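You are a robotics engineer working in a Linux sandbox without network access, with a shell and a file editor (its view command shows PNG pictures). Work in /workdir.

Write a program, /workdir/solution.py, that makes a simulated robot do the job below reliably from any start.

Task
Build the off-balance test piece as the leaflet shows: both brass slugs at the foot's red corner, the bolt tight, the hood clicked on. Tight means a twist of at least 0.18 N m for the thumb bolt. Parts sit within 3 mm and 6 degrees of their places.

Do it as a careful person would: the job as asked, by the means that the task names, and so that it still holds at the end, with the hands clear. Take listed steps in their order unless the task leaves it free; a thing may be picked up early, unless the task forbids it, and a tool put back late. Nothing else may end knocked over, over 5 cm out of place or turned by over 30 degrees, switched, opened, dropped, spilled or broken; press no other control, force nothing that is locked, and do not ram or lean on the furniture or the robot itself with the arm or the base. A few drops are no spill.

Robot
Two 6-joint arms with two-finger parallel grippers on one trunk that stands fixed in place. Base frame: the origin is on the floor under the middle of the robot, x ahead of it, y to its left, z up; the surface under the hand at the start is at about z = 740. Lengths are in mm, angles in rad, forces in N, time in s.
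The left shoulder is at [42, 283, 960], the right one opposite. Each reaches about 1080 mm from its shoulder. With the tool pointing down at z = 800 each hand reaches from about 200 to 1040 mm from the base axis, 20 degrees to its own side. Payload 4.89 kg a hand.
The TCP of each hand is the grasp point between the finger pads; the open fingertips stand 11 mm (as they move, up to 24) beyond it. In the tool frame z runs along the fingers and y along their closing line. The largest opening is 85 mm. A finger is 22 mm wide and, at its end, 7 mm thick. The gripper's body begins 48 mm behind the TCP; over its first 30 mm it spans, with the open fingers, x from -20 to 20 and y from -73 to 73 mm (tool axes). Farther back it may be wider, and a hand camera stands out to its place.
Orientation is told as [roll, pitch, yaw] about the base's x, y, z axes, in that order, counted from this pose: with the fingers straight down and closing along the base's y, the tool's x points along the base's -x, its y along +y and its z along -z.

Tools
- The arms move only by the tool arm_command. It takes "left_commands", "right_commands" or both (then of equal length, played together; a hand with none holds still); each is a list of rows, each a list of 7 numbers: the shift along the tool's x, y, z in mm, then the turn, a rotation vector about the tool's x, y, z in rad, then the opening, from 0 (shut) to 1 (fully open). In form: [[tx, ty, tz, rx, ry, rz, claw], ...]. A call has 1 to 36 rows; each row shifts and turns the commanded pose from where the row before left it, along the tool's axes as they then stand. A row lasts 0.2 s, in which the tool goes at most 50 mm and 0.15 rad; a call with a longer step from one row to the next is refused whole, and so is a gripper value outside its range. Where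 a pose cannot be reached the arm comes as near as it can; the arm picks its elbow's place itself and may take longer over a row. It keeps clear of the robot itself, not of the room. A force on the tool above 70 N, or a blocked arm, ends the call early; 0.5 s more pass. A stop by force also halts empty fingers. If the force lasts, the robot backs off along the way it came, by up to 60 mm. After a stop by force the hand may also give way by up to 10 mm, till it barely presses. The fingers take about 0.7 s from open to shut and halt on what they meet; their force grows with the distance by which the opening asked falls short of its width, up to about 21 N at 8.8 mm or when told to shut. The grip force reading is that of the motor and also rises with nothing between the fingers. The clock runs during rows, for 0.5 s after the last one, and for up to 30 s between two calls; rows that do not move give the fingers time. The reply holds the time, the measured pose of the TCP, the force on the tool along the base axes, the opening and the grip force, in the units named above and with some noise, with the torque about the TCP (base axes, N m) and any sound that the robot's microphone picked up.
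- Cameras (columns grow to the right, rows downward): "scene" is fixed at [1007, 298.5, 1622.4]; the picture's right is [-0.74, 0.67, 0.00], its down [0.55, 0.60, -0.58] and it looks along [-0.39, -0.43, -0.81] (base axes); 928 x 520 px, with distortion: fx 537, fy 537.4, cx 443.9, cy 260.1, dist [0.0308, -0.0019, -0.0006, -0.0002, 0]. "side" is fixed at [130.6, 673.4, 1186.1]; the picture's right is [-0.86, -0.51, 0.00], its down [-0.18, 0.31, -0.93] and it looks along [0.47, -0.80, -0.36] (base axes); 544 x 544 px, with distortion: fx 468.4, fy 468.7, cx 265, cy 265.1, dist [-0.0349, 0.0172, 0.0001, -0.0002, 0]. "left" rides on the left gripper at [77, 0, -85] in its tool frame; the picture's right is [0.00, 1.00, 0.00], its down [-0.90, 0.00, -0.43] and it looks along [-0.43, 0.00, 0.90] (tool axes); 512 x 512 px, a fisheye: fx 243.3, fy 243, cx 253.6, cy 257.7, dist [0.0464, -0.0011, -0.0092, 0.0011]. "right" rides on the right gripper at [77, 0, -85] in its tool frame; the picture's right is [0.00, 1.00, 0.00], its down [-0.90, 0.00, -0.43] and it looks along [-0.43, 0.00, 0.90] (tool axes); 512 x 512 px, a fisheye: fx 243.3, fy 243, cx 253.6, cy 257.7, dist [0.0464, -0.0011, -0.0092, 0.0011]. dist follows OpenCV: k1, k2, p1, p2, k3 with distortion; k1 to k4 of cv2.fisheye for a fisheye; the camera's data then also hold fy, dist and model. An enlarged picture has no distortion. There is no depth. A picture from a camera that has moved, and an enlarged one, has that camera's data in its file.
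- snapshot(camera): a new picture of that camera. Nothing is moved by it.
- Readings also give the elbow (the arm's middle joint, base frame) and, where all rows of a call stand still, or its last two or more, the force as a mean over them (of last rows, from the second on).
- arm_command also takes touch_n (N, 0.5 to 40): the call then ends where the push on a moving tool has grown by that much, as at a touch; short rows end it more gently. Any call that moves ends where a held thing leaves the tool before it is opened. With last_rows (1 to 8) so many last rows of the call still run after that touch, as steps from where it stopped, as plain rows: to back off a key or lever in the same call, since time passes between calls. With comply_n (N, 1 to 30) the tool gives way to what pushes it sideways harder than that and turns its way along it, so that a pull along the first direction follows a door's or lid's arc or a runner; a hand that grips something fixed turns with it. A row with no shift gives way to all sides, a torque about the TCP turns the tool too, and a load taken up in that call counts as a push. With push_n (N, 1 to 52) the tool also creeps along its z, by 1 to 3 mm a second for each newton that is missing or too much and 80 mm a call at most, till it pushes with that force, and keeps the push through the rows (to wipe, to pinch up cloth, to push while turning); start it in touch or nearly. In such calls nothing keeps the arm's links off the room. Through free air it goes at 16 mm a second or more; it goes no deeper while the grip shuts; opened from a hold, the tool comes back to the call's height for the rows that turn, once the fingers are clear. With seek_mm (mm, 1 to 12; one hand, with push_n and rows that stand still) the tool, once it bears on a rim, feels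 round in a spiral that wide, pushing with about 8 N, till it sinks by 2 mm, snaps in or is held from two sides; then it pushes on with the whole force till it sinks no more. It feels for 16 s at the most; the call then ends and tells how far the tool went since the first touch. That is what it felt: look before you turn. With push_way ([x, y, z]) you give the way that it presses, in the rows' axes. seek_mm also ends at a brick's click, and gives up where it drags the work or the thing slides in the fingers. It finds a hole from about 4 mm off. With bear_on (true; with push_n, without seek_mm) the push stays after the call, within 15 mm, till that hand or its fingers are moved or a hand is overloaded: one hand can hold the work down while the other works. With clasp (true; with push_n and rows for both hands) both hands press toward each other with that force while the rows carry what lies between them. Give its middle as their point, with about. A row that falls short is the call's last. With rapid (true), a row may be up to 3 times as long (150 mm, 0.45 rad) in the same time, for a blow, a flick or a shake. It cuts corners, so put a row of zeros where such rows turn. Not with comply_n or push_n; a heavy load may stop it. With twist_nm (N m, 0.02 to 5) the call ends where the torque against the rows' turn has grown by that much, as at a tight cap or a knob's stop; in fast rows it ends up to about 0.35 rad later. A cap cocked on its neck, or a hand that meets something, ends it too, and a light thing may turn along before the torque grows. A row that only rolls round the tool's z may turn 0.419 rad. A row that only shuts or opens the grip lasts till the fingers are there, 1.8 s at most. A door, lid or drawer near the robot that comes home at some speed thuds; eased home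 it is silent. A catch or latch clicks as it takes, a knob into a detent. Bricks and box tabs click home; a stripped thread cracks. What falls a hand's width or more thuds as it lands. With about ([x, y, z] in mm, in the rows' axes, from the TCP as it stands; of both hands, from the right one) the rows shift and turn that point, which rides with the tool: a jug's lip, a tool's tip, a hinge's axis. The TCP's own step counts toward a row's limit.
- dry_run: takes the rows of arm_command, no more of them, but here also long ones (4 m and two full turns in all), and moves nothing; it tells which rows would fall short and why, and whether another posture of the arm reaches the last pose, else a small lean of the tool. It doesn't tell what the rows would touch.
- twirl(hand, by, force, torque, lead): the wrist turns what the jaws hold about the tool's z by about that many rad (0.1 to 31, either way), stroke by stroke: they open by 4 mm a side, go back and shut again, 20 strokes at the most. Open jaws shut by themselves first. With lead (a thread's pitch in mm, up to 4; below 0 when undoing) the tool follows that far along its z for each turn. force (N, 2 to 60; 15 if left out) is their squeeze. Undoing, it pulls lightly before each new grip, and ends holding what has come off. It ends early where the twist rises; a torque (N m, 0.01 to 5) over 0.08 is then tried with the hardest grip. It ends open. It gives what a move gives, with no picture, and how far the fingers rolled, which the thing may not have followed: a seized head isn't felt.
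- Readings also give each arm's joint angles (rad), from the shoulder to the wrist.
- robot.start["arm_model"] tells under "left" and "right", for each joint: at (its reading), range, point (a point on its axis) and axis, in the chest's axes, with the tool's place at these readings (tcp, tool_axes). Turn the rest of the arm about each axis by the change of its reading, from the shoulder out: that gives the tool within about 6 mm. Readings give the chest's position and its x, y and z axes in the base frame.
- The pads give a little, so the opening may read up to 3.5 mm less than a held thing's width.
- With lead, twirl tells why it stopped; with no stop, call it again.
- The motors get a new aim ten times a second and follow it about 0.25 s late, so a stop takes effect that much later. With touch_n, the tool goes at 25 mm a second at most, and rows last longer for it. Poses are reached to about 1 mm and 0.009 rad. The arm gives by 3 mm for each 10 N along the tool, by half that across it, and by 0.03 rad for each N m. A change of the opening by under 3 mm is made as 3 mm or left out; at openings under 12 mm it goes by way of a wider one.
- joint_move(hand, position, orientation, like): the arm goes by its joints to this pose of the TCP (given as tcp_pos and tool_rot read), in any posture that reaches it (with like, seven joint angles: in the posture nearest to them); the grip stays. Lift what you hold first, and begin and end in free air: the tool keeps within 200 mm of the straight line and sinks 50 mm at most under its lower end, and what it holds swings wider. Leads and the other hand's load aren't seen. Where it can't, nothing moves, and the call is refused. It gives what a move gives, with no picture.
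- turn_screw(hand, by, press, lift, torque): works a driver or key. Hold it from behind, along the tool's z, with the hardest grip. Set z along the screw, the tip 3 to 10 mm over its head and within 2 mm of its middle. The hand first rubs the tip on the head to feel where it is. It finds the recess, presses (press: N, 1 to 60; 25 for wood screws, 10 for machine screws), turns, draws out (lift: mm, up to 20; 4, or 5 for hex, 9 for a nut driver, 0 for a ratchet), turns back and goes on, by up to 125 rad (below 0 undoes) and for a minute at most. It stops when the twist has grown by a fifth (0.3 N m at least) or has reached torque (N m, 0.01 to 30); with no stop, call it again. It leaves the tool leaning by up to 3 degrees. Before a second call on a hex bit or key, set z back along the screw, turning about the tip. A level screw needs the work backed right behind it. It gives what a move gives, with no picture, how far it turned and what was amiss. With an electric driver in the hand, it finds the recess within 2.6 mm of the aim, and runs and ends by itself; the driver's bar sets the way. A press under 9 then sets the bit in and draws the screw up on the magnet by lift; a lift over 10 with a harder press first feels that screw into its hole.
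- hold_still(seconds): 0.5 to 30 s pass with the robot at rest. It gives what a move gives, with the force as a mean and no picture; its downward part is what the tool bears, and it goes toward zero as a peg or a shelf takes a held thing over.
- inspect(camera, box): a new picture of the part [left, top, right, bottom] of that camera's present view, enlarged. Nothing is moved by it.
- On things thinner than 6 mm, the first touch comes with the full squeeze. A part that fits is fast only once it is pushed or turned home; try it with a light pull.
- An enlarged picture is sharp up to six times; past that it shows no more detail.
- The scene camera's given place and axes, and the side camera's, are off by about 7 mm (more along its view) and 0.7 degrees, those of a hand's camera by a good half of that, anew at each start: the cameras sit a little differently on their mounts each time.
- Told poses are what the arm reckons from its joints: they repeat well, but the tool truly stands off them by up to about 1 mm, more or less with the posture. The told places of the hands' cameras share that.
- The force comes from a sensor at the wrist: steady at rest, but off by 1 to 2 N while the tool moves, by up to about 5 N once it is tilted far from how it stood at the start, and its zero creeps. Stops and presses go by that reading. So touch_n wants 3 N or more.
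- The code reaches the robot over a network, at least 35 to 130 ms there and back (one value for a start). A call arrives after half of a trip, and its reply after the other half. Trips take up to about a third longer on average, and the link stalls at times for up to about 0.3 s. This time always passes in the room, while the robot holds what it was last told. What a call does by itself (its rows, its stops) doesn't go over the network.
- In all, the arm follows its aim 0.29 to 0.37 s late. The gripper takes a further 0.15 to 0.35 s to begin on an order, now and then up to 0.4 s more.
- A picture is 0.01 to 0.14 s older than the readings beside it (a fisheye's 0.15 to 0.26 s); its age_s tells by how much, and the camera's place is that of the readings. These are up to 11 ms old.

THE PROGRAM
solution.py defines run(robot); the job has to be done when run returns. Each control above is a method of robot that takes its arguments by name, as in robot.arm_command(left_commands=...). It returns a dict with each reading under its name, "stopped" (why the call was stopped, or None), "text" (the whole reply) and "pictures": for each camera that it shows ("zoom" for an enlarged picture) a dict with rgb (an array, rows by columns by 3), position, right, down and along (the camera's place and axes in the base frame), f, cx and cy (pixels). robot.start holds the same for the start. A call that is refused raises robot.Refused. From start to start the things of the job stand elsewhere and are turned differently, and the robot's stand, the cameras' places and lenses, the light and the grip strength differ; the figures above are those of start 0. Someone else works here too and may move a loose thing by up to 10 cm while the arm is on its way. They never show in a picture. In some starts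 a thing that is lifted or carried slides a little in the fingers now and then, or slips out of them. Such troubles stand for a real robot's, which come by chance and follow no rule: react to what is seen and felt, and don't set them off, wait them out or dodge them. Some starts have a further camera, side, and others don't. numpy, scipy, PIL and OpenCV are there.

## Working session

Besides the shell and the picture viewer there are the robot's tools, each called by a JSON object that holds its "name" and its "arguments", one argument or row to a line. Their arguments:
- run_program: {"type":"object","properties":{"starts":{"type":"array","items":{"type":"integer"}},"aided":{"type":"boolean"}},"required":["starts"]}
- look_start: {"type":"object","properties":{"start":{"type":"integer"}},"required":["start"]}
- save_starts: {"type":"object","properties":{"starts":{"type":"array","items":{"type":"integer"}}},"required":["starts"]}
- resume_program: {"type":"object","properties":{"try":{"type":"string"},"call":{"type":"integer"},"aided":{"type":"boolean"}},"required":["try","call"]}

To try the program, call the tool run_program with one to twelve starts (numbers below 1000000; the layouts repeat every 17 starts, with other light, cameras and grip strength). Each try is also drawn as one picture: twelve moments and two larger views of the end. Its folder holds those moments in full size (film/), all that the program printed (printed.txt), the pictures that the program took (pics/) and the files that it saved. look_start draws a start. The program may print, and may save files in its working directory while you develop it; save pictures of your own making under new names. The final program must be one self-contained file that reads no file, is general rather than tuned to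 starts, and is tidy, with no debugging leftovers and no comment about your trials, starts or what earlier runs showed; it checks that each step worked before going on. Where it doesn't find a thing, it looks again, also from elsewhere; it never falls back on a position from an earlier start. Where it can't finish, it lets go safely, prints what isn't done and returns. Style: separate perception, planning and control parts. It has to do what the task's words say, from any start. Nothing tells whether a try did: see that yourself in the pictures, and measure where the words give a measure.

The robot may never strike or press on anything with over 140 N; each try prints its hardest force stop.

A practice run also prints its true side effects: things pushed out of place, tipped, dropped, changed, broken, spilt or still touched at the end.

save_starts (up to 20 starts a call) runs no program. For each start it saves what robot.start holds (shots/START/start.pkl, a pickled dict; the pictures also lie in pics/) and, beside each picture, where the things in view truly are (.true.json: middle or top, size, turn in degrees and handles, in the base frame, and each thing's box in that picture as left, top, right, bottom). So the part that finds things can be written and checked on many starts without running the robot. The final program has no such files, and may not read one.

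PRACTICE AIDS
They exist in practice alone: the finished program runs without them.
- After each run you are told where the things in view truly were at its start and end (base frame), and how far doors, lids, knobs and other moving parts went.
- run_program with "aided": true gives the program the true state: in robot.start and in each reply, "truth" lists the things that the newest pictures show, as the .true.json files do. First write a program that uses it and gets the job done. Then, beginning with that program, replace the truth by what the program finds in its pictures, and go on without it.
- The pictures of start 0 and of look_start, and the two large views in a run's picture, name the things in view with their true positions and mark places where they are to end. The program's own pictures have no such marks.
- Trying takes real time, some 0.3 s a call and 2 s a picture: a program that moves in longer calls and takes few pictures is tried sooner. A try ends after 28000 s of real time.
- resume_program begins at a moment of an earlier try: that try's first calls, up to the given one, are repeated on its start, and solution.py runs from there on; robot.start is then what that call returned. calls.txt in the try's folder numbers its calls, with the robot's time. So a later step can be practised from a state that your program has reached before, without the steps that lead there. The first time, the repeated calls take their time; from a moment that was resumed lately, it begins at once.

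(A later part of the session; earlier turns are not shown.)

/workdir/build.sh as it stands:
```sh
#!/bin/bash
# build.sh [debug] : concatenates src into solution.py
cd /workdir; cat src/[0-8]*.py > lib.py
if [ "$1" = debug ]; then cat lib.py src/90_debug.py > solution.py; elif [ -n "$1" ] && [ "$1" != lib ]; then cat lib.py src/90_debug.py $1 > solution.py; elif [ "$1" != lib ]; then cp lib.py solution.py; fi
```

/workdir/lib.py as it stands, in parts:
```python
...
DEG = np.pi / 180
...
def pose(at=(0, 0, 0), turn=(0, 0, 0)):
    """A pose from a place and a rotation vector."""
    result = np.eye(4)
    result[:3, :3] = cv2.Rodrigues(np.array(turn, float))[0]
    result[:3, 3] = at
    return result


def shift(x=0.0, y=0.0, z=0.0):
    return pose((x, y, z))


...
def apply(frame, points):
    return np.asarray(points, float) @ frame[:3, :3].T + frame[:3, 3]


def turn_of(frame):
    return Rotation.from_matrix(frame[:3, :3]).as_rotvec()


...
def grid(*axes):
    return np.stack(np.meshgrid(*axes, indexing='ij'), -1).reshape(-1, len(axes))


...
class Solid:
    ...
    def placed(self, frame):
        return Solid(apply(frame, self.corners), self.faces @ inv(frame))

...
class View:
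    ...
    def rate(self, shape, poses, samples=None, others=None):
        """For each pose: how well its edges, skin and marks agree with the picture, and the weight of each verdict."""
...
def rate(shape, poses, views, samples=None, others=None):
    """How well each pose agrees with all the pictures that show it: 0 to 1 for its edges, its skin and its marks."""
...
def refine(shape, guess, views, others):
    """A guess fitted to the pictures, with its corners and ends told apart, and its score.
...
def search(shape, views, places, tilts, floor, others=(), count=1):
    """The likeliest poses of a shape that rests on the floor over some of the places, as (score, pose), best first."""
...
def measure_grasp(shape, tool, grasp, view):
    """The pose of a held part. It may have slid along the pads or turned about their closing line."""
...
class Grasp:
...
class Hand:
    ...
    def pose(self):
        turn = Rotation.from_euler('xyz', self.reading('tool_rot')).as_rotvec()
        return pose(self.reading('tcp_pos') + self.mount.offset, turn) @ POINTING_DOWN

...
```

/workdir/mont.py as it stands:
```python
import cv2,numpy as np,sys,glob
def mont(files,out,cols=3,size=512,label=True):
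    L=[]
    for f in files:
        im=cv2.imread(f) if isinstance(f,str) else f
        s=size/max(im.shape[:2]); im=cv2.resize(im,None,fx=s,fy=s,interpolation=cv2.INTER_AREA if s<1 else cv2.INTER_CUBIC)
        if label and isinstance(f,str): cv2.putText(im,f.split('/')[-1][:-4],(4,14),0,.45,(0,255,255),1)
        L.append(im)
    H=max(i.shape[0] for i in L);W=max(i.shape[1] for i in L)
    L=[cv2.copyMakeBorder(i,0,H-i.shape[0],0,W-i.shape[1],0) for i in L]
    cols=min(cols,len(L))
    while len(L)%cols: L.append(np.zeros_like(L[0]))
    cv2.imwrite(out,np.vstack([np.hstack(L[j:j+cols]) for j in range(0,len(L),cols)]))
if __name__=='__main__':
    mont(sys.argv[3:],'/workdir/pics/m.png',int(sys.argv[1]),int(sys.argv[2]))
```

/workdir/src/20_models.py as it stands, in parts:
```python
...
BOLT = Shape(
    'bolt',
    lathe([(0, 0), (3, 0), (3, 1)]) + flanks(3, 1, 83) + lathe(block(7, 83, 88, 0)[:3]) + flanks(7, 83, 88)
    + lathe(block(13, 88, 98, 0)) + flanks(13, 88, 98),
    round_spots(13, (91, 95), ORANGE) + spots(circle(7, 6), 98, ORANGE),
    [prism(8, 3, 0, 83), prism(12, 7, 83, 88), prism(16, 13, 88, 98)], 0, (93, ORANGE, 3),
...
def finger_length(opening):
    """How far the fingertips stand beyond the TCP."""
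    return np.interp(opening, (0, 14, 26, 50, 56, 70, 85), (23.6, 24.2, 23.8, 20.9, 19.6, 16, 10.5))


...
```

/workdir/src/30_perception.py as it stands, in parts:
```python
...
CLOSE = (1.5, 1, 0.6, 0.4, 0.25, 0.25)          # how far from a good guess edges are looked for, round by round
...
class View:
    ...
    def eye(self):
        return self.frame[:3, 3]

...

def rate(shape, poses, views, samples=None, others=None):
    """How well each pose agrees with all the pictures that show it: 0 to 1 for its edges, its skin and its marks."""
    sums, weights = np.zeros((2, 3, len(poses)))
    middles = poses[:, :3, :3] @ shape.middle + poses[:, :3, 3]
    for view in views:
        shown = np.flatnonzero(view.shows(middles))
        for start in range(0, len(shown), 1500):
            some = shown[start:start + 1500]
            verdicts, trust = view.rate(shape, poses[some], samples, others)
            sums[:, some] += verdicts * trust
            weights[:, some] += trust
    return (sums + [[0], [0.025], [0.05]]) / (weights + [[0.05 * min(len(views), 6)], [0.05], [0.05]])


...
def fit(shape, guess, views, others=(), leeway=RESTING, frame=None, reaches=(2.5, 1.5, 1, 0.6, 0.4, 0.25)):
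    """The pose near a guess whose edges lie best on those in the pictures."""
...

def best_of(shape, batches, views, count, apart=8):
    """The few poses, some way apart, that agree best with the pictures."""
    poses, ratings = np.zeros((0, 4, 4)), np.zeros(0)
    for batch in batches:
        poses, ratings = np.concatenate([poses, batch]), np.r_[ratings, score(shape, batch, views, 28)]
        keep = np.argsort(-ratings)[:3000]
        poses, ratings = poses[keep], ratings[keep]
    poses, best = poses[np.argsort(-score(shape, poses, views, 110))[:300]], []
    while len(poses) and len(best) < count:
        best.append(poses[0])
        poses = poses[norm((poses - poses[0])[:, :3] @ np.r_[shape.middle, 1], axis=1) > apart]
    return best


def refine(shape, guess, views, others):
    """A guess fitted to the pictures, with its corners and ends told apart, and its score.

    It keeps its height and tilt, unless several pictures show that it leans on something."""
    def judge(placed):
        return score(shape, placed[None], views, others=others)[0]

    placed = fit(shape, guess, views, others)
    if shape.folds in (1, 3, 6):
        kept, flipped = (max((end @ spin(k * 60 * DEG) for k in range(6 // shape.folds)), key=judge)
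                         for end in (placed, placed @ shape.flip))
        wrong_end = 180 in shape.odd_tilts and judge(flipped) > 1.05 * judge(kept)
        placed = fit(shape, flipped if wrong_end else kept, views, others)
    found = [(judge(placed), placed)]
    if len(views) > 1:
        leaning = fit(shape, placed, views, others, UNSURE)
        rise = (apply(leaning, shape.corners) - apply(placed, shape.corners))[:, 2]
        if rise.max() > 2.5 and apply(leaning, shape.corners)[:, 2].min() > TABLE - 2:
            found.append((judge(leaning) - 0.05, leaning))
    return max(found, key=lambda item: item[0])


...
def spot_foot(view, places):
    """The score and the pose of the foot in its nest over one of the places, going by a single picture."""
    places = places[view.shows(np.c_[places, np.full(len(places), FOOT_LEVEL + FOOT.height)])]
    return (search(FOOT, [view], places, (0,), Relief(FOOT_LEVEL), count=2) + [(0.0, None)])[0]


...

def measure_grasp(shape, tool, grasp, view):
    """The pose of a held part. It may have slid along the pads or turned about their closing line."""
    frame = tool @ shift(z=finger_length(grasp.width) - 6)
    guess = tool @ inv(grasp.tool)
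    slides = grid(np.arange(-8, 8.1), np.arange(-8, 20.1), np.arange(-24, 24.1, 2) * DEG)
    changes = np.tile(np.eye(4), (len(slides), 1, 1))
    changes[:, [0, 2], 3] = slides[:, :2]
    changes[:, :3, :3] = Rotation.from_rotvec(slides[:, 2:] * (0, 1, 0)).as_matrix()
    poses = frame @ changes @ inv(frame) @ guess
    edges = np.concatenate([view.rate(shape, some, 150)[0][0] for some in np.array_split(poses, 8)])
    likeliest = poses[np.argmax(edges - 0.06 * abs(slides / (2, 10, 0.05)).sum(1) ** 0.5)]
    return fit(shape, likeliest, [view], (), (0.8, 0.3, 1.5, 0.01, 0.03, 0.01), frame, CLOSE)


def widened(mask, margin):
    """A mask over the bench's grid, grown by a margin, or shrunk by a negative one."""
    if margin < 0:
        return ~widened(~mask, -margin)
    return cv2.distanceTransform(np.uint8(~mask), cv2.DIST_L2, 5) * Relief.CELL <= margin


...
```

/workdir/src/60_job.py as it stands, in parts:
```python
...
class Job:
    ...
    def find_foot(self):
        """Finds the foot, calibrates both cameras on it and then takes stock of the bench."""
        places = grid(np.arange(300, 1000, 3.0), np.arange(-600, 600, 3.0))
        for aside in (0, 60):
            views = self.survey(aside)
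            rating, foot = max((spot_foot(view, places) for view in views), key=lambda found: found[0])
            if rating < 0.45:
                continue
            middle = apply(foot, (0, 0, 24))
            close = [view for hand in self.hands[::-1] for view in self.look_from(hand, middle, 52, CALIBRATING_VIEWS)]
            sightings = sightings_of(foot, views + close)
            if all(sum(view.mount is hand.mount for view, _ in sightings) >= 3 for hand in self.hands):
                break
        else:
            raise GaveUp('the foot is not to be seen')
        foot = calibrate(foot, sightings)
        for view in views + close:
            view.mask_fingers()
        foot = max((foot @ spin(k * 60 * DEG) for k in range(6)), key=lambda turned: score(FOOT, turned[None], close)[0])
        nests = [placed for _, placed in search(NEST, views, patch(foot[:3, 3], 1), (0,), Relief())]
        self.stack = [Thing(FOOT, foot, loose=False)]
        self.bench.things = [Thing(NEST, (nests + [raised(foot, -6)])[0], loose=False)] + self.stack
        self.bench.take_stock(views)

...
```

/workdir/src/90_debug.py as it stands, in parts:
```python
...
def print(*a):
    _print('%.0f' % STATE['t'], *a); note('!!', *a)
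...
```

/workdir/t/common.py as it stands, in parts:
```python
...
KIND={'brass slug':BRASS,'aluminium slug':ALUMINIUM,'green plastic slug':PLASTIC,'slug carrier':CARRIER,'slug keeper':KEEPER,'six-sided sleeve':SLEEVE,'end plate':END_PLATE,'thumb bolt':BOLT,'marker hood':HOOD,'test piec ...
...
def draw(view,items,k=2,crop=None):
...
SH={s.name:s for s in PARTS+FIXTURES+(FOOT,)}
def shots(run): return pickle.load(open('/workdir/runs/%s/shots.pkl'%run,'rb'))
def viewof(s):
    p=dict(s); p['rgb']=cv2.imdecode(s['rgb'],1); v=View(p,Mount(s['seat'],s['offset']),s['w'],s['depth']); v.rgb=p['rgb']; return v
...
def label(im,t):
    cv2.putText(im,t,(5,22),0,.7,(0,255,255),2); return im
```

```bash
cd /workdir; sed -n '/STEP bolt/,/STEP hood/p' runs/014_start48/log.txt | cut -c1-170 | head -90
```

```text
 463.3 ==== STEP bolt
 463.3 PLAN bolt [ 915.1 -335.7  748.8] right final w 26 tilts 39 45 q7 [-131.9    3.1]
 470.9     r 29  [ 873.7 -370.5  814.8] F [-0.6, 0.9, 1.8] Tz -0.12 w 39.2  
 470.9   shot 59 look_closely
 470.9 REFINE bolt 0.42 [ 1.4 -1.7  0.   0.  -0.  -1.6] tilt 83.5
 470.9 TRUE [ 916.4 -337.7  748.8] [([918.0, -339.0, 748.0], 35.0, 83)]
 470.9 PLAN bolt [ 916.4 -337.7  748.8] right final w 26 tilts 39 45 q7 [-134.8    3.1]
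 474.2     r 11 {'touch_n': 5} [ 871.5 -371.4  769.6] F [-0.2, 1.0, 2.2] Tz -0.11 w 39.2  
 475.9     r 1  [ 871.4 -371.4  769.6] F [-0.3, 1.1, 2.2] Tz -0.11 w 25.5  
 482.7     r 30  [ 682.5 -152.   976.7] F [-0.1, 1.1, 2.2] Tz -0.13 w 25.5  
 482.7   shot 60 hover
 482.7 INHAND bolt [ 0.3  0.   1.8 -0.   0.2  0. ] edges 0.22
 482.7 GOAL [ 0.3  0.5  0.  -0.   0.  -0.1]
 484.2     r 3  [ 679.6 -153.8  976.4] F [-0.1, 1.2, 2.4] Tz -0.13 w 25.5  
 486.4     r 36 {'touch_n': 4} [ 680.2 -153.   963.6] F [-0.1, 1.4, 3.4] Tz -0.15 w 25.5 row 8 (right TOUCH 
 487.7     r 3  [ 680.1 -153.3  966.6] F [-0.3, 1.1, 1.8] Tz -0.13 w 25.5  
 489.0     r 3  [ 681.8 -153.2  966.3] F [-0.3, 1.2, 1.6] Tz -0.16 w 25.5  
 490.4     r 34 {'touch_n': 4} [ 681.4 -153.2  963.4] F [-0.1, 1.2, 3.2] Tz -0.14 w 25.5 row 4 (right TOUCH 
 491.7     r 3  [ 681.5 -153.4  966.6] F [-0.3, 1.1, 1.8] Tz -0.15 w 25.5  
 493.0     r 3  [ 681.4 -151.9  966.5] F [-0.3, 1.1, 1.7] Tz -0.14 w 25.5  
 494.4     r 34 {'touch_n': 4} [ 681.5 -151.9  963.7] F [-0.3, 1.2, 2.9] Tz -0.15 w 25.5 row 4 (right TOUCH 
 495.7     r 3  [ 681.5 -151.9  966.5] F [-0.1, 1.4, 1.9] Tz -0.14 w 25.5  
 497.0     r 3  [ 678.6 -152.   966.5] F [0.0, 1.5, 1.8] Tz -0.18 w 25.5  
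 498.4     r 34 {'touch_n': 4} [ 678.2 -151.9  963.4] F [-0.3, 1.7, 2.7] Tz -0.17 w 25.5 row 4 (right TOUCH 
 499.7     r 3  [ 678.1 -151.9  966.5] F [-0.2, 1.7, 1.8] Tz -0.19 w 25.5  
 501.0     r 3  [ 678.4 -153.4  966.4] F [-0.4, 1.6, 1.9] Tz -0.19 w 25.5  
 502.4     r 34 {'touch_n': 4} [ 678.5 -153.2  963.5] F [0.0, 1.5, 3.1] Tz -0.18 w 25.5 row 4 (right TOUCH 
 503.7     r 3  [ 678.4 -153.3  966.4] F [0.1, 1.3, 1.7] Tz -0.15 w 25.5  
 505.0     r 3  [ 679.7 -154.5  966.5] F [-0.2, 1.4, 2.0] Tz -0.17 w 25.5  
 506.4     r 34 {'touch_n': 4} [ 679.3 -155.2  963.4] F [-0.1, 1.7, 3.0] Tz -0.17 w 25.5 row 4 (right TOUCH 
 507.7     r 3  [ 679.3 -155.3  966.7] F [-0.2, 1.3, 1.9] Tz -0.16 w 25.5  
 509.0     r 3  [ 680.6 -153.5  966.1] F [-0.6, 1.6, 1.8] Tz -0.19 w 25.5  
 510.4     r 34 {'touch_n': 4} [ 680.7 -154.1  963.6] F [0.1, 1.8, 2.9] Tz -0.17 w 25.5 row 4 (right TOUCH 
 510.4 LOWER False [ 0.2 -1.4 77.7 -0.3  0.3 -0.2]
 512.5     r 7  [ 679.6 -153.9  978.3] F [-0.2, 1.2, 2.0] Tz -0.13 w 25.5  
 512.5   shot 61 hover
 512.5 INHAND bolt [ 0.3  0.  -0.8 -0.   0.1  0. ] edges 0.25
 512.5 GOAL [-0.   0.3 -0.  -0.   0.  -0.1]
 514.1     r 3  [ 679.8 -153.8  979.1] F [-0.3, 1.3, 1.7] Tz -0.14 w 25.5  
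 516.5     r 36 {'touch_n': 4} [ 679.6 -153.8  963.6] F [0.0, 1.3, 3.3] Tz -0.12 w 25.5 row 9 (right TOUCH 
 517.8     r 3  [ 679.7 -153.6  966.5] F [-0.1, 1.3, 2.1] Tz -0.16 w 25.5  
 519.1     r 3  [ 682.8 -153.4  966.3] F [-0.2, 1.3, 2.0] Tz -0.16 w 25.5  
 520.5     r 34 {'touch_n': 4} [ 682.6 -153.6  963.5] F [-0.2, 1.6, 3.5] Tz -0.15 w 25.5 row 4 (right TOUCH 
 521.8     r 3  [ 682.5 -153.7  966.4] F [-0.2, 1.8, 1.8] Tz -0.18 w 25.5  
 523.1     r 3  [ 680.6 -151.8  966.1] F [-0.2, 1.8, 1.9] Tz -0.2 w 25.5  
 524.5     r 34 {'touch_n': 4} [ 680.7 -152.2  963.6] F [0.1, 1.5, 2.9] Tz -0.14 w 25.5 row 4 (right TOUCH 
 525.8     r 3  [ 680.7 -151.8  966.5] F [-0.3, 1.2, 2.0] Tz -0.16 w 25.5  
 527.1     r 3  [ 679.3 -151.9  966.5] F [0.3, 1.3, 1.9] Tz -0.14 w 25.5  
 528.5     r 34 {'touch_n': 4} [ 679.2 -151.9  963.3] F [0.4, 1.4, 2.9] Tz -0.14 w 25.5 row 4 (right TOUCH 
 529.8     r 3  [ 679.1 -151.8  966.2] F [-0.1, 1.5, 1.8] Tz -0.15 w 25.5  
 531.1     r 3  [ 678.7 -154.1  966.2] F [-0.1, 1.7, 2.0] Tz -0.18 w 25.5  
 532.5     r 34 {'touch_n': 4} [ 678.8 -153.8  963.7] F [-0.1, 1.6, 2.8] Tz -0.17 w 25.5 row 4 (right TOUCH 
 533.8     r 3  [ 678.8 -153.9  966.4] F [-0.1, 1.6, 1.8] Tz -0.19 w 25.5  
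 535.1     r 3  [ 679.3 -154.4  966. ] F [-0.2, 1.7, 2.1] Tz -0.18 w 25.5  
 536.5     r 34 {'touch_n': 4} [ 679.2 -154.8  963.3] F [-0.6, 1.7, 3.5] Tz -0.2 w 25.5 row 4 (right TOUCH 
 537.8     r 3  [ 679.  -154.8  966.2] F [-0.5, 1.6, 2.1] Tz -0.19 w 25.5  
 539.1     r 3  [ 680.4 -154.7  966.2] F [-0.4, 1.4, 1.6] Tz -0.17 w 25.5  
 540.5     r 34 {'touch_n': 4} [ 680.4 -154.5  963.4] F [-0.3, 1.4, 3.7] Tz -0.17 w 25.5 row 4 (right TOUCH 
 540.5 LOWER False [ 0.3 -1.6 78.  -0.3  0.  -0.1]
 542.7     r 7  [ 680.6 -153.9  978.2] F [-0.3, 1.3, 2.0] Tz -0.17 w 25.5  
 542.7   shot 62 hover
 542.7 INHAND bolt [ 0.5  0.1 -0.4 -0.   0.4  0. ] edges 0.30
 542.7 GOAL [ 0.1  0.2 -0.  -0.   0.   0.1]
 544.3     r 3  [ 680.5 -153.8  978.1] F [0.0, 1.3, 2.0] Tz -0.15 w 25.5  
 546.6     r 36 {'touch_n': 4} [ 680.5 -153.9  963.6] F [0.0, 1.2, 3.0] Tz -0.13 w 25.5 row 8 (right TOUCH 
 547.9     r 3  [ 680.5 -153.7  966.2] F [0.1, 1.6, 1.8] Tz -0.2 w 25.5  
 549.1     r 3  [ 681.3 -153.1  966. ] F [-0.1, 1.5, 1.9] Tz -0.16 w 25.5  
 550.6     r 34 {'touch_n': 4} [ 681.6 -153.2  963.2] F [0.3, 1.6, 3.6] Tz -0.19 w 25.5 row 4 (right TOUCH 
 551.9     r 3  [ 681.5 -153.4  966.1] F [-0.3, 1.6, 2.1] Tz -0.18 w 25.5  
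 553.2     r 3  [ 680.7 -152.7  965.9] F [-0.2, 1.4, 2.0] Tz -0.16 w 25.5  
 554.6     r 34 {'touch_n': 4} [ 680.8 -152.6  963.2] F [0.1, 1.3, 3.4] Tz -0.15 w 25.5 row 4 (right TOUCH 
 555.9     r 3  [ 680.7 -152.5  966.1] F [-0.4, 1.2, 1.9] Tz -0.16 w 25.5  
 557.2     r 3  [ 680.  -152.   965.9] F [-0.2, 1.2, 1.6] Tz -0.15 w 25.5  
 558.6     r 34 {'touch_n': 4} [ 679.4 -151.4  963.2] F [0.2, 1.2, 3.2] Tz -0.15 w 25.5 row 4 (right TOUCH 
 559.9     r 3  [ 679.4 -151.2  966.2] F [-0.2, 1.8, 1.6] Tz -0.22 w 25.5  
 561.2     r 3  [ 677.8 -154.5  965.9] F [-0.2, 1.3, 2.1] Tz -0.14 w 25.5  
 562.6     r 34 {'touch_n': 4} [ 678.  -154.3  963.2] F [0.1, 1.8, 2.7] Tz -0.17 w 25.5 row 4 (right TOUCH 
 563.9     r 3  [ 678.  -154.2  966.1] F [-0.1, 1.8, 1.8] Tz -0.19 w 25.5  
 565.2     r 3  [ 679.4 -154.4  965.8] F [-0.3, 1.5, 1.8] Tz -0.16 w 25.5  
 566.6     r 34 {'touch_n': 4} [ 679.5 -154.5  963.3] F [-0.4, 1.4, 3.6] Tz -0.15 w 25.5 row 4 (right TOUCH 
 567.9     r 3  [ 679.3 -154.3  966.2] F [-0.4, 1.6, 1.3] Tz -0.2 w 25.5  
 569.2     r 3  [ 681.  -156.   965.9] F [-0.7, 1.5, 1.8] Tz -0.18 w 25.5  
 570.6     r 34 {'touch_n': 4} [ 680.8 -155.8  963. ] F [-0.3, 1.8, 3.2] Tz -0.17 w 25.5 row 4 (right TOUCH 
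 570.6 LOWER False [ 1.  -2.2 77.7 -0.  -0.1  0.1]
 570.6 !! the bolt does not go into its place
 577.4     r 30  [ 871.3 -370.9  784.3] F [-0.6, 1.5, 1.6] Tz -0.15 w 25.5  
 577.4   shot 63 hover
 577.4 INHAND bolt [ 6.7 -0.1 -8.3  0.   5.9 -0. ] edges 0.57
 577.4 GOAL [0. 0. 0. 0. 0. 0.]
 578.9     r 3  [ 872.1 -371.1  794.9] F [-0.5, 0.9, 1.2] Tz -0.08 w 25.5  
```

```bash
cd /workdir/t; cat > f4.py <<'EOF'
from common import *
S=shots(sys.argv[1]); ims=[]
for i in map(int,sys.argv[2:]):
    s=S[i]; v=viewof(s); sh=SH[s['load'][0]]; g=Grasp(s['load'][1],s['load'][2])
    p=measure_grasp(sh,s['tool'],g,v); d=inv(s['tool'])@p@g.tool
    print(i,sh.name,(inv(s['tool'])@p-inv(g.tool))[:3,3],turn_of(d)/DEG,rate(sh,p[None],[v],others=())[:,0])
    ims.append(label(draw(v,[(sh,p)],1),str(i)))
mont(ims,'/workdir/pics/m.png',4,512)
EOF
python3 f4.py 014_start48 60 61 62 63
```

```text
60 bolt [0.28 0.04 1.76] [-0.02  0.23  0.03] [0.21 0.98 1.  ]
61 bolt [ 0.32  0.04 -0.83] [-0.02  0.14  0.02] [0.24 0.98 1.  ]
62 bolt [ 0.49  0.12 -0.45] [-0.04  0.41  0.04] [0.28 0.98 1.  ]
63 bolt [ 6.67 -0.13 -8.28] [ 0.03  5.92 -0.03] [0.53 0.98 1.  ]
```

View /workdir/pics/m.png

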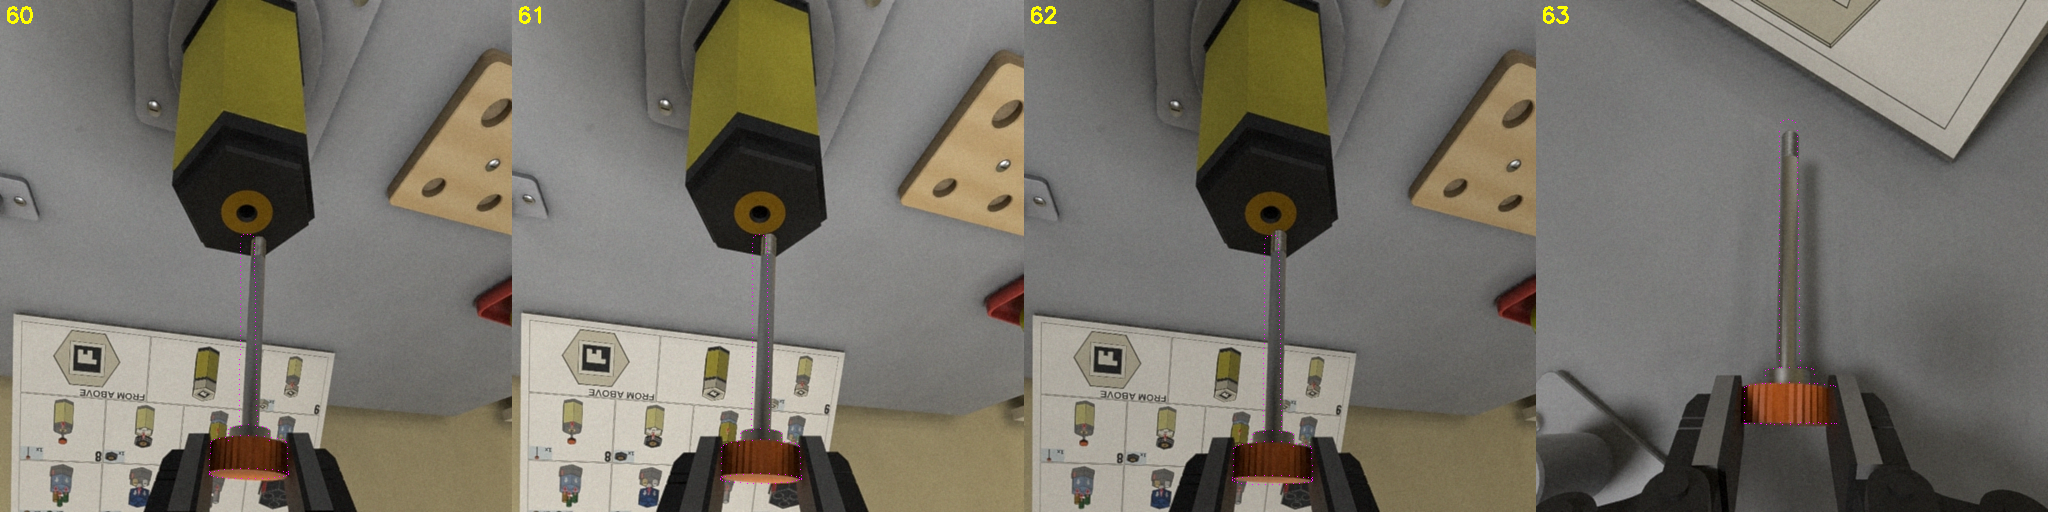

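```bash
cd /workdir && python3 - <<'EOF'
p='src/30_perception.py'; s=open(p).read()
old=s[s.index("def measure_grasp"):s.index("def widened")]
new='''def measure_grasp(shape, tool, grasp, view):
    """The pose of a held part. It may have slid along the pads or turned about their closing line, and the bolt, whose
    head is short, may also be cocked toward one pad."""
    frame = tool @ shift(z=finger_length(grasp.width) - 6)
    held = inv(frame) @ tool @ inv(grasp.tool)
    slides = grid(np.arange(-8, 8.1), np.arange(-8, 20.1), np.arange(-24, 24.1, 2) * DEG)
    changes = np.tile(np.eye(4), (len(slides), 1, 1))
    changes[:, [0, 2], 3] = slides[:, :2]
    changes[:, :3, :3] = Rotation.from_rotvec(slides[:, 2:] * (0, 1, 0)).as_matrix()
    found = []
    for cock in np.arange(-6, 6.1) * DEG if shape is BOLT else (0,):
        poses = frame @ changes @ pose(turn=cock * np.cross((0, 1, 0), held[:3, 2])) @ held
        edges = np.concatenate([view.rate(shape, some, 150)[0][0] for some in np.array_split(poses, 8)])
        ratings = edges - 0.06 * np.sqrt(abs(slides / (2, 10, 0.05)).sum(1) + abs(cock) / 0.05)
        found.append((ratings.max(), poses[ratings.argmax()]))
    return fit(shape, best(found)[1], [view], (), (0.8, 0.3, 1.5, 0.01, 0.03, 0.01), frame, CLOSE)


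'''
s=s.replace(old,new)
s=s.replace("    return max(found, key=lambda item: item[0])\n","    return best(found)\n")
s=s.replace('''def rate(shape, poses, views, samples=None, others=None):
    """How well each pose''','''def best(found):
    """The pair of rating and pose with the highest rating."""
    return max(found, key=lambda pair: pair[0])


def rate(shape, poses, views, samples=None, others=None):
    """How well each pose''')
s=s.replace('''[:300]], []
    while len(poses) and len(best) < count:
        best.append(poses[0])''','''[:300]], []
    while len(poses) and len(chosen) < count:
        chosen.append(poses[0])''').replace("    poses, best = poses[np.argsort","    poses, chosen = poses[np.argsort").replace("axis=1) > apart]\n    return best\n","axis=1) > apart]\n    return chosen\n")
s=s.replace("best_of(","shortlist(")
open(p,'w').write(s)
p='src/60_job.py'; s=open(p).read()
s=s.replace("max((spot_foot(view, places) for view in views), key=lambda found: found[0])","best(spot_foot(view, places) for view in views)")
open(p,'w').write(s)
EOF
grep -n "best\b" src/4*.py; ./build.sh lib; cd t; time python3 f4.py 014_start48 60 61 62 63; cat > f5.py <<'EOF'
from common import *
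for d in sys.argv[2:]:
    try: S=shots(d.split('/')[-1])
    except Exception: continue
    for i,s in enumerate(S):
        if s['load'] and s['load'][0].startswith(sys.argv[1]) and s['tag']=='hover':
            v=viewof(s); sh=SH[s['load'][0]]; g=Grasp(s['load'][1],s['load'][2])
            p=measure_grasp(sh,s['tool'],g,v); dd=inv(s['tool'])@p@g.tool
            print(d[-2:],i,sh.name,(inv(s['tool'])@p-inv(g.tool))[:3,3],turn_of(dd)/DEG,rate(sh,p[None],[v],others=())[0])
EOF
python3 f5.py bolt ../runs/014_start*; grep -h "INHAND bolt" ../runs/014_start*/log.txt
```

```text
153:    """Finds the best way to bring a thing to its target, or else to a better place and attitude on the table."""
186:        best, least = None, np.inf
192:                best, least = Transfer(arm, start, goals[goal] @ inv(self.spins[turn]), grasp, final), costs.min()
193:        return best
60 bolt [-0.62  4.94  1.97] [-2.15 -0.3   2.12] [0.68 0.98 1.  ]
61 bolt [ 0.53  3.79 -1.15] [-1.61  0.4   1.61] [0.67 0.98 1.  ]
62 bolt [ 2.39  3.16 -2.36] [-1.32  2.09  1.37] [0.67 0.98 1.  ]
63 bolt [ 6.67 -0.13 -8.28] [ 0.03  5.92 -0.03] [0.53 0.98 1.  ]
34 67 bolt [-0.02 -0.2   2.15] [-0.01 -0.12 -0.16] [0.42]
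34 73 bolt [ 2.36  3.59 -2.7 ] [-1.49  2.13  1.51] [0.57]
34 74 bolt [-0.45  3.33  0.12] [-1.37 -0.3   1.43] [0.55]
39 55 bolt [-0.91 -1.9   0.87] [ 0.82  0.15 -0.81] [0.64]
41 53 bolt [-0.48 -1.18  2.17] [ 0.52 -0.33 -0.52] [0.62]
42 53 bolt [-0.26 -6.43  0.19] [-0.   -0.06 -3.99] [0.47]
42 55 bolt [-0.29 -1.59  1.95] [ 0.68 -0.16 -0.66] [0.6]
43 59 bolt [-0.14 -0.2   0.1 ] [ 0.1  -0.09 -0.11] [0.59]
44 68 bolt [-0.04  1.77 -0.12] [-0.79 -0.02  0.8 ] [0.62]
45 59 bolt [ 0.15 -0.07  0.75] [0.01 0.28 0.07] [0.5]
45 66 bolt [0.   0.05 0.03] [-0.    0.21  0.05] [0.17]
45 72 bolt [-0.21  1.25  0.87] [-0.58 -0.09  0.6 ] [0.59]
47 56 bolt [-0.25  1.38  2.42] [-0.58 -0.24  0.56] [0.66]
48 60 bolt [-0.62  4.94  1.97] [-2.15 -0.3   2.12] [0.68]
48 61 bolt [ 0.53  3.79 -1.15] [-1.61  0.4   1.61] [0.67]
48 62 bolt [ 2.39  3.16 -2.36] [-1.32  2.09  1.37] [0.67]
48 63 bolt [ 6.67 -0.13 -8.28] [ 0.03  5.92 -0.03] [0.53]
48 65 bolt [-0.03  0.93  2.05] [-0.36 -0.07  0.32] [0.69]
50 54 bolt [ 0.11  1.23 -0.06] [-0.54  0.14  0.55] [0.68]
52 53 bolt [-0.   -0.3   0.33] [ 0.01 -0.04  0.16] [0.44]
52 55 bolt [-0.57 -0.36  2.96] [ 0.11 -0.32 -0.09] [0.62]
 626.2 INHAND bolt [-0.  -0.2  2.2 -0.  -0.1 -0.2] edges 0.45
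 674.9 INHAND bolt [ 1.9 -0.1 -2.3  0.   1.8 -0. ] edges 0.23
 707.0 INHAND bolt [-0.3  0.2  0.  -0.1 -0.2  0.1] edges 0.24
 386.1 INHAND bolt [ 0.1 -0.7 -0.4  0.3  0.2 -0.3] edges 0.60
 405.1 INHAND bolt [-0.5 -0.9  2.2  0.3 -0.3 -0.3] edges 0.64
 355.3 INHAND bolt [ 0.   0.   0.1 -0.   0.   0. ] edges 0.38
 374.5 INHAND bolt [-0.4 -1.   2.1  0.4 -0.3 -0.3] edges 0.63
 474.9 INHAND bolt [-0.1 -0.2  0.1  0.1 -0.1 -0.1] edges 0.63
 530.4 INHAND bolt [ 0.   0.4 -0.2 -0.1  0.   0.1] edges 0.59
 434.6 INHAND bolt [ 0.1 -0.1  0.8  0.   0.3  0.1] edges 0.56
 514.3 INHAND bolt [ 0.   0.   0.  -0.   0.2  0. ] edges 0.28
 571.6 INHAND bolt [-0.1  0.5  0.8 -0.2 -0.   0.2] edges 0.61
 395.6 INHAND bolt [-0.3  1.   2.5 -0.4 -0.3  0.3] edges 0.68
 482.7 INHAND bolt [ 0.3  0.   1.8 -0.   0.2  0. ] edges 0.22
 512.5 INHAND bolt [ 0.3  0.  -0.8 -0.   0.1  0. ] edges 0.25
 542.7 INHAND bolt [ 0.5  0.1 -0.4 -0.   0.4  0. ] edges 0.30
 577.4 INHAND bolt [ 6.7 -0.1 -8.3  0.   5.9 -0. ] edges 0.57
 598.2 INHAND bolt [-0.   0.9  2.1 -0.4 -0.1  0.3] edges 0.74
 396.4 INHAND bolt [ 0.1  0.9 -0.1 -0.3  0.1  0.3] edges 0.71
 387.8 INHAND bolt [-0.  -0.3  0.3  0.  -0.   0.2] edges 0.47
 411.5 INHAND bolt [-0.6 -0.4  3.   0.1 -0.3 -0.1] edges 0.66
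real	0m4.132s
user	0m6.901s
sys	0m0.796s
```

```bash
cd /workdir/t; python3 f4.py 014_start42 53 && cp ../pics/m.png ../pics/m1.png; python3 f4.py 014_start45 66 ; python3 -c "
import cv2,numpy as np
a,b=[cv2.imread('/workdir/pics/'+n)[:512,:512] for n in ('m1.png','m.png')]; cv2.imwrite('/workdir/pics/m.png',np.hstack([a,b]))"; grep -v '^ *[0-9.]*     [lr] ' ../runs/014_start45/log.txt | sed -n '/STEP bolt/,/STEP hood/p' | cut -c1-200
```

```text
53 bolt [-0.26 -6.43  0.19] [-0.   -0.06 -3.99] [0.47 0.98 1.  ]
66 bolt [0.   0.05 0.03] [-0.    0.21  0.05] [0.17 0.84 1.  ]
 414.6 ==== STEP bolt
 414.6 PLAN bolt [799.1 -25.7 748.8] right table [500.  -81.3 743.2] w 26 tilts 9 8 q7 [ 3.5 80.6]
 421.6   shot 58 look_closely
 421.6 REFINE bolt 0.61 [-0.5  0.9  0.   0.  -0.   0.7] tilt 83.5
 421.6 TRUE [798.6 -25.5 748.8] [([799.0, -26.0, 748.0], 22.0, 83)]
 421.6 PLAN bolt [798.6 -25.5 748.8] right table [500.  -81.3 743.2] w 26 tilts 9 8 q7 [ 4.  80.6]
 434.6   shot 59 hover
 434.6 INHAND bolt [ 0.1 -0.1  0.8  0.   0.3  0.1] edges 0.56
 434.6 GOAL [0. 0. 0. 0. 0. 0.]
 438.5 LOWER True [-0.3  0.6 -0.   0.2  0.1  0.1]
 441.6 PLAN bolt [ 500.  -130.   748.8] right final w 26 tilts 38 45 q7 [-81.6  19.7]
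 448.6   shot 60 look_closely
 448.6 REFINE bolt 0.65 [0.1 0.1 0.  0.  0.  0. ] tilt 83.5
 448.6 TRUE [ 500.7 -129.2  748.8] [([499.0, -128.0, 748.0], 90.0, 83)]
 448.6 PLAN bolt [ 500.7 -129.2  748.8] right final w 26 tilts 39 45 q7 [-82.6  19.7]
 456.5 !! the bolt is not in the fingers
 466.2   shot 61 look_round
 471.6   shot 62 look_round
 477.0   shot 63 look_round
 477.0 STOCK missing [] bol[558 -13 749]84 hoo[ 720 -314  753]0
 477.0 PLAN bolt [558.  -13.3 748.8] left table [445.7 -12.2 743.2] w 26 tilts 17 9 q7 [-23.6  80.4]
 495.4   shot 64 look_closely
 495.4 REFINE bolt 0.39 [ 0.3  0.2 -0.  -0.  -0.  -0.4] tilt 83.5
 495.4 TRUE [557.3 -13.1 748.8] [([557.0, -13.0, 748.0], 27.0, 83)]
 495.4 PLAN bolt [557.3 -13.1 748.8] left table [427.8   5.7 743.2] w 6 tilts 6 6 q7 [-37.4  64.2]
 501.4   shot 65 look_closely
 501.4 REFINE bolt 0.54 [ 0.2  0.3 -0.   0.   0.  -0.3] tilt 83.5
 501.4 TRUE [556.6 -12.7 748.8] [([557.0, -13.0, 748.0], 27.0, 83)]
 501.4 PLAN bolt [556.6 -12.7 748.8] left table [427.8   5.7 743.2] w 6 tilts 6 6 q7 [-37.2  64.2]
 514.3   shot 66 hover
 514.3 INHAND bolt [ 0.   0.   0.  -0.   0.2  0. ] edges 0.28
 514.3 GOAL [ 0.  0.  0. -0.  0.  0.]
 518.2 LOWER True [ 0.8 -0.  -0.4 -0.  -0.2 -0.2]
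 520.9 PLAN bolt [470.   30.  748.8] left final w 26 tilts 38 45 q7 [ 37.2 -19.8]
 524.6   shot 67 look_closely
 524.6 REFINE bolt 0.36 [ 0.   0.2  0.  -0.   0.  -0.1] tilt 83.5
 524.6 TRUE [471.7  30.  748.8] [([471.0, 30.0, 748.0], 120.0, 83)]
 524.6 PLAN bolt [471.7  30.  748.8] left final w 26 tilts 39 45 q7 [ 37.  -19.8]
 531.0 !! the bolt is not in the fingers
 541.4   shot 68 look_round
 546.8   shot 69 look_round
 552.2   shot 70 look_round
 552.2 STOCK missing [] bol[432  60 749]84 hoo[ 720 -314  753]0
 552.2 PLAN bolt [431.8  60.1 748.8] left final w 26 tilts 39 45 q7 [ 75.7 -19.8]
 561.4   shot 71 look_closely
 561.4 REFINE bolt 0.59 [ 0.1  0.1 -0.   0.  -0.  -0.3] tilt 83.5
 561.4 TRUE [431.2  60.4 748.8] [([430.0, 61.0, 748.0], 161.0, 83)]
 561.4 PLAN bolt [431.2  60.4 748.8] left final w 26 tilts 39 45 q7 [ 73.1 -19.8]
 571.6   shot 72 hover
 571.6 INHAND bolt [-0.1  0.5  0.8 -0.2 -0.   0.2] edges 0.61
 571.6 GOAL [ 0.6 -0.8  0.  -0.   0.  -0.5]
 582.2 LOWER True [-0.4 -0.   0.3 -0.1  0.  -0.1]
 585.1   shot 73 confirm
 585.1 SITS True bolt 0.49 [ 49.  98. 100.] [-0.2  0.3  0.1  0.4  0.3  0.3]
 737.1 TWIST 0.29 True grip 23.2
 739.8   shot 74 confirm
 739.8 SITS True bolt 0.77 [ 77.  98. 100.] [-0.2  0.  -1.2  0.2  0.4  0.7]
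 739.8 ==== STEP hood
```

View /workdir/pics/m.png

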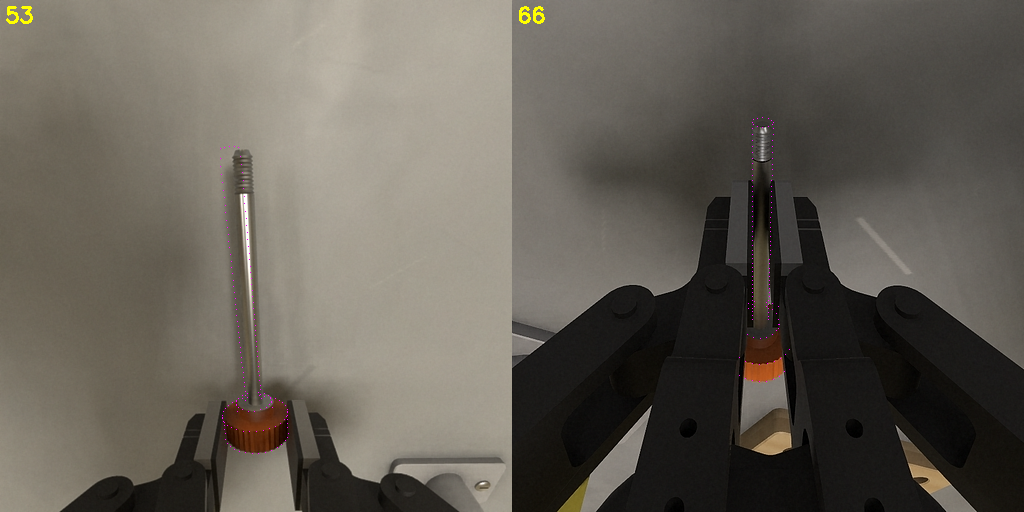

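```bash
cd /workdir; python3 - <<'EOF'
import glob,re,collections,numpy as np
R=collections.defaultdict(list); Sx=collections.defaultdict(list)
for f in sorted(glob.glob('runs/01[2-4]_start*/log.txt')):
    L=open(f).read().split('\n')
    for k,l in enumerate(L):
        m=re.search(r'REFINE (.*?) (-?\d\.\d\d)',l)
        if m: R[m[1]].append((float(m[2]),f[5:8]+':'+f.split('start')[1][:2]+('X' if 'not where' in L[k+1] else '')))
        m=re.search(r'SITS (\w+) (.*?) (-?\d\.\d\d)',l)
        if m: Sx[m[2]].append((float(m[3]),f[5:8]+':'+f.split('start')[1][:2]+m[1][0]))
for D in (R,Sx):
    for n,v in D.items(): print(n,len(v),sorted(v)[:7])
    print()
EOF
```

```text
aluminium slug 23 [(0.49, '014:45'), (0.52, '014:41'), (0.53, '014:50'), (0.54, '014:34'), (0.54, '014:43'), (0.55, '014:50'), (0.55, '014:50')]
brass slug 25 [(0.59, '014:44'), (0.6, '014:42'), (0.62, '014:43'), (0.63, '014:34'), (0.63, '014:52'), (0.64, '014:44'), (0.64, '014:52')]
carrier 18 [(0.34, '014:39X'), (0.64, '014:48'), (0.64, '014:48'), (0.64, '014:48'), (0.65, '014:43'), (0.65, '014:48'), (0.65, '014:50')]
green slug 24 [(0.64, '014:45'), (0.64, '014:45'), (0.64, '014:52'), (0.65, '014:42'), (0.65, '014:47'), (0.66, '014:41'), (0.66, '014:48')]
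keeper 11 [(0.62, '014:39'), (0.63, '014:34'), (0.63, '014:45'), (0.63, '014:50'), (0.64, '014:47'), (0.65, '014:41'), (0.66, '014:44')]
sleeve 14 [(0.71, '014:43'), (0.75, '014:47'), (0.76, '014:34'), (0.76, '014:44'), (0.76, '014:50'), (0.76, '014:52'), (0.77, '014:45')]
end plate 13 [(0.13, '014:44X'), (0.55, '014:34'), (0.56, '014:34'), (0.56, '014:43'), (0.56, '014:45'), (0.57, '014:52'), (0.58, '014:41')]
bolt 24 [(0.29, '014:34X'), (0.35, '014:44X'), (0.36, '014:34'), (0.36, '014:45'), (0.39, '014:45'), (0.4, '014:52'), (0.41, '014:42')]
hood 44 [(0.38, '014:45'), (0.47, '014:45'), (0.5, '014:45'), (0.5, '014:45'), (0.5, '014:45'), (0.51, '014:45'), (0.51, '014:45')]

aluminium slug 22 [(0.66, '014:43T'), (0.67, '014:41T'), (0.68, '014:42T'), (0.68, '014:43T'), (0.68, '014:44T'), (0.68, '014:48T'), (0.69, '014:34T')]
brass slug 22 [(0.58, '014:48T'), (0.59, '014:42T'), (0.6, '014:43T'), (0.6, '014:52T'), (0.61, '014:34T'), (0.61, '014:39T'), (0.61, '014:42T')]
carrier 11 [(0.64, '014:48T'), (0.65, '014:43T'), (0.66, '014:50T'), (0.67, '014:44T'), (0.68, '014:39T'), (0.68, '014:41T'), (0.69, '014:34T')]
green slug 22 [(0.63, '014:45T'), (0.63, '014:47T'), (0.64, '014:44T'), (0.64, '014:50T'), (0.65, '014:39T'), (0.65, '014:39T'), (0.65, '014:42T')]
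keeper 11 [(0.57, '014:48T'), (0.6, '014:45T'), (0.63, '014:41T'), (0.65, '014:47T'), (0.67, '014:34T'), (0.67, '014:43T'), (0.67, '014:50T')]
sleeve 11 [(0.68, '014:48T'), (0.72, '014:44T'), (0.72, '014:50T'), (0.73, '014:52T'), (0.76, '014:43T'), (0.76, '014:47T'), (0.78, '014:39T')]
end plate 11 [(0.57, '014:43T'), (0.57, '014:47T'), (0.57, '014:48T'), (0.58, '014:39T'), (0.58, '014:42T'), (0.58, '014:44T'), (0.58, '014:45T')]
bolt 22 [(0.44, '014:44T'), (0.47, '014:41T'), (0.47, '014:50T'), (0.48, '014:42T'), (0.48, '014:43T'), (0.48, '014:48T'), (0.49, '014:45T')]
hood 10 [(0.59, '014:43T'), (0.6, '014:52T'), (0.62, '014:47T'), (0.68, '014:41T'), (0.72, '014:34T'), (0.75, '014:48T'), (0.76, '014:42T')]
```

```bash
cd /workdir; for n in 34 44 45 52 42; do grep -B1 -A2 -E "REFINE bolt 0.(2|3|40|41)" runs/014_start$n/log.txt | cut -c1-150 | grep -v PLAN | sed "s/^/$n /"; done; cd t; cat > f6.py <<'EOF'
from common import *
ims=[]
for a in sys.argv[2:]:
    run,i=a.split(':'); s=shots(run)[int(i)]; v=viewof(s); sh=SH[sys.argv[1]]
    T=min([p for n,p,l in s['things'] if n==sh.name and l],key=lambda p:norm((p-s['tool'])[:2,3]))
    o=[so.placed(p) for n,p,l in s['things'] if p is not T for so in SH[n].solids]
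    _,p=refine(sh,fit(sh,T,[v],o,reaches=(4,2.5)),[v],o); p=fit(sh,p,[v],o,reaches=CLOSE)
    print(a,rate(sh,p[None],[v],others=o)[:,0],apply(p,sh.middle),[(t['centre'],t['tilt']) for t in s['truth'] or [] if KIND.get(t['name']) is sh])
    ims.append(label(draw(v,[(sh,p)],1),a))
mont(ims,'/workdir/pics/m.png',4,512)
EOF
```

```text
34  636.4   shot 68 look_closely
34  636.4 REFINE bolt 0.29 [-0.2 -0.4  0.   0.   0.   0.2] tilt 83.5
34  636.4 !! the bolt is not where it was
34  638.3     r 1  [ 687.7 -247.6  814.2] F [-1.8, -0.7, -2.5] Tz -0.2 w 85.2  
34 --
34  662.4   shot 72 look_closely
34  662.4 REFINE bolt 0.36 [-0.1 -0.4  0.   0.  -0.   0.2] tilt 83.5
34  662.4 TRUE [ 638.2 -220.5  748.8] [([640.0, -220.0, 748.0], 150.0, 83)]
44  491.9   shot 63 look_closely
44  491.9 REFINE bolt 0.35 [ 0.4 -1.2 -0.   0.  -0.   0.9] tilt 83.5
44  491.9 !! the bolt is not where it was
44  493.7     r 1  [ 612.6 -324.7  812.9] F [2.1, 1.0, 0.7] Tz 0.05 w 85.2  
45  495.4   shot 64 look_closely
45  495.4 REFINE bolt 0.39 [ 0.3  0.2 -0.  -0.  -0.  -0.4] tilt 83.5
45  495.4 TRUE [557.3 -13.1 748.8] [([557.0, -13.0, 748.0], 27.0, 83)]
45 --
45  524.6   shot 67 look_closely
45  524.6 REFINE bolt 0.36 [ 0.   0.2  0.  -0.   0.  -0.1] tilt 83.5
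45  524.6 TRUE [471.7  30.  748.8] [([471.0, 30.0, 748.0], 120.0, 83)]
52  401.4   shot 54 look_closely
52  401.4 REFINE bolt 0.40 [ 1.6 -0.  -0.   0.  -0.   0.9] tilt 83.5
52  401.4 TRUE [ 761.4 -442.4  748.8] [([761.0, -442.0, 748.0], -89.0, 83)]
42  365.0   shot 54 look_closely
42  365.0 REFINE bolt 0.41 [ 0.  -0.6  0.   0.   0.   0.3] tilt 83.5
42  365.0 TRUE [ 611.6 -281.3  748.8] [([611.0, -281.0, 748.0], -86.0, 83)]
```

```bash
cd /workdir/t; python3 f6.py bolt 014_start34:68 014_start44:63 014_start45:64 014_start45:67
```

```text
014_start34:68 [0.29 0.98 1.  ] [ 639.15 -219.17  748.77] [([640.0, -220.0, 748.0], 83)]
014_start44:63 [0.33 0.98 1.  ] [ 558.47 -339.7   748.77] [([560.0, -340.0, 748.0], 83)]
014_start45:64 [0.39 0.98 1.  ] [557.26 -13.11 748.77] [([557.0, -13.0, 748.0], 83)]
014_start45:67 [0.36 0.98 1.  ] [471.73  30.04 748.77] [([471.0, 30.0, 748.0], 83)]
```

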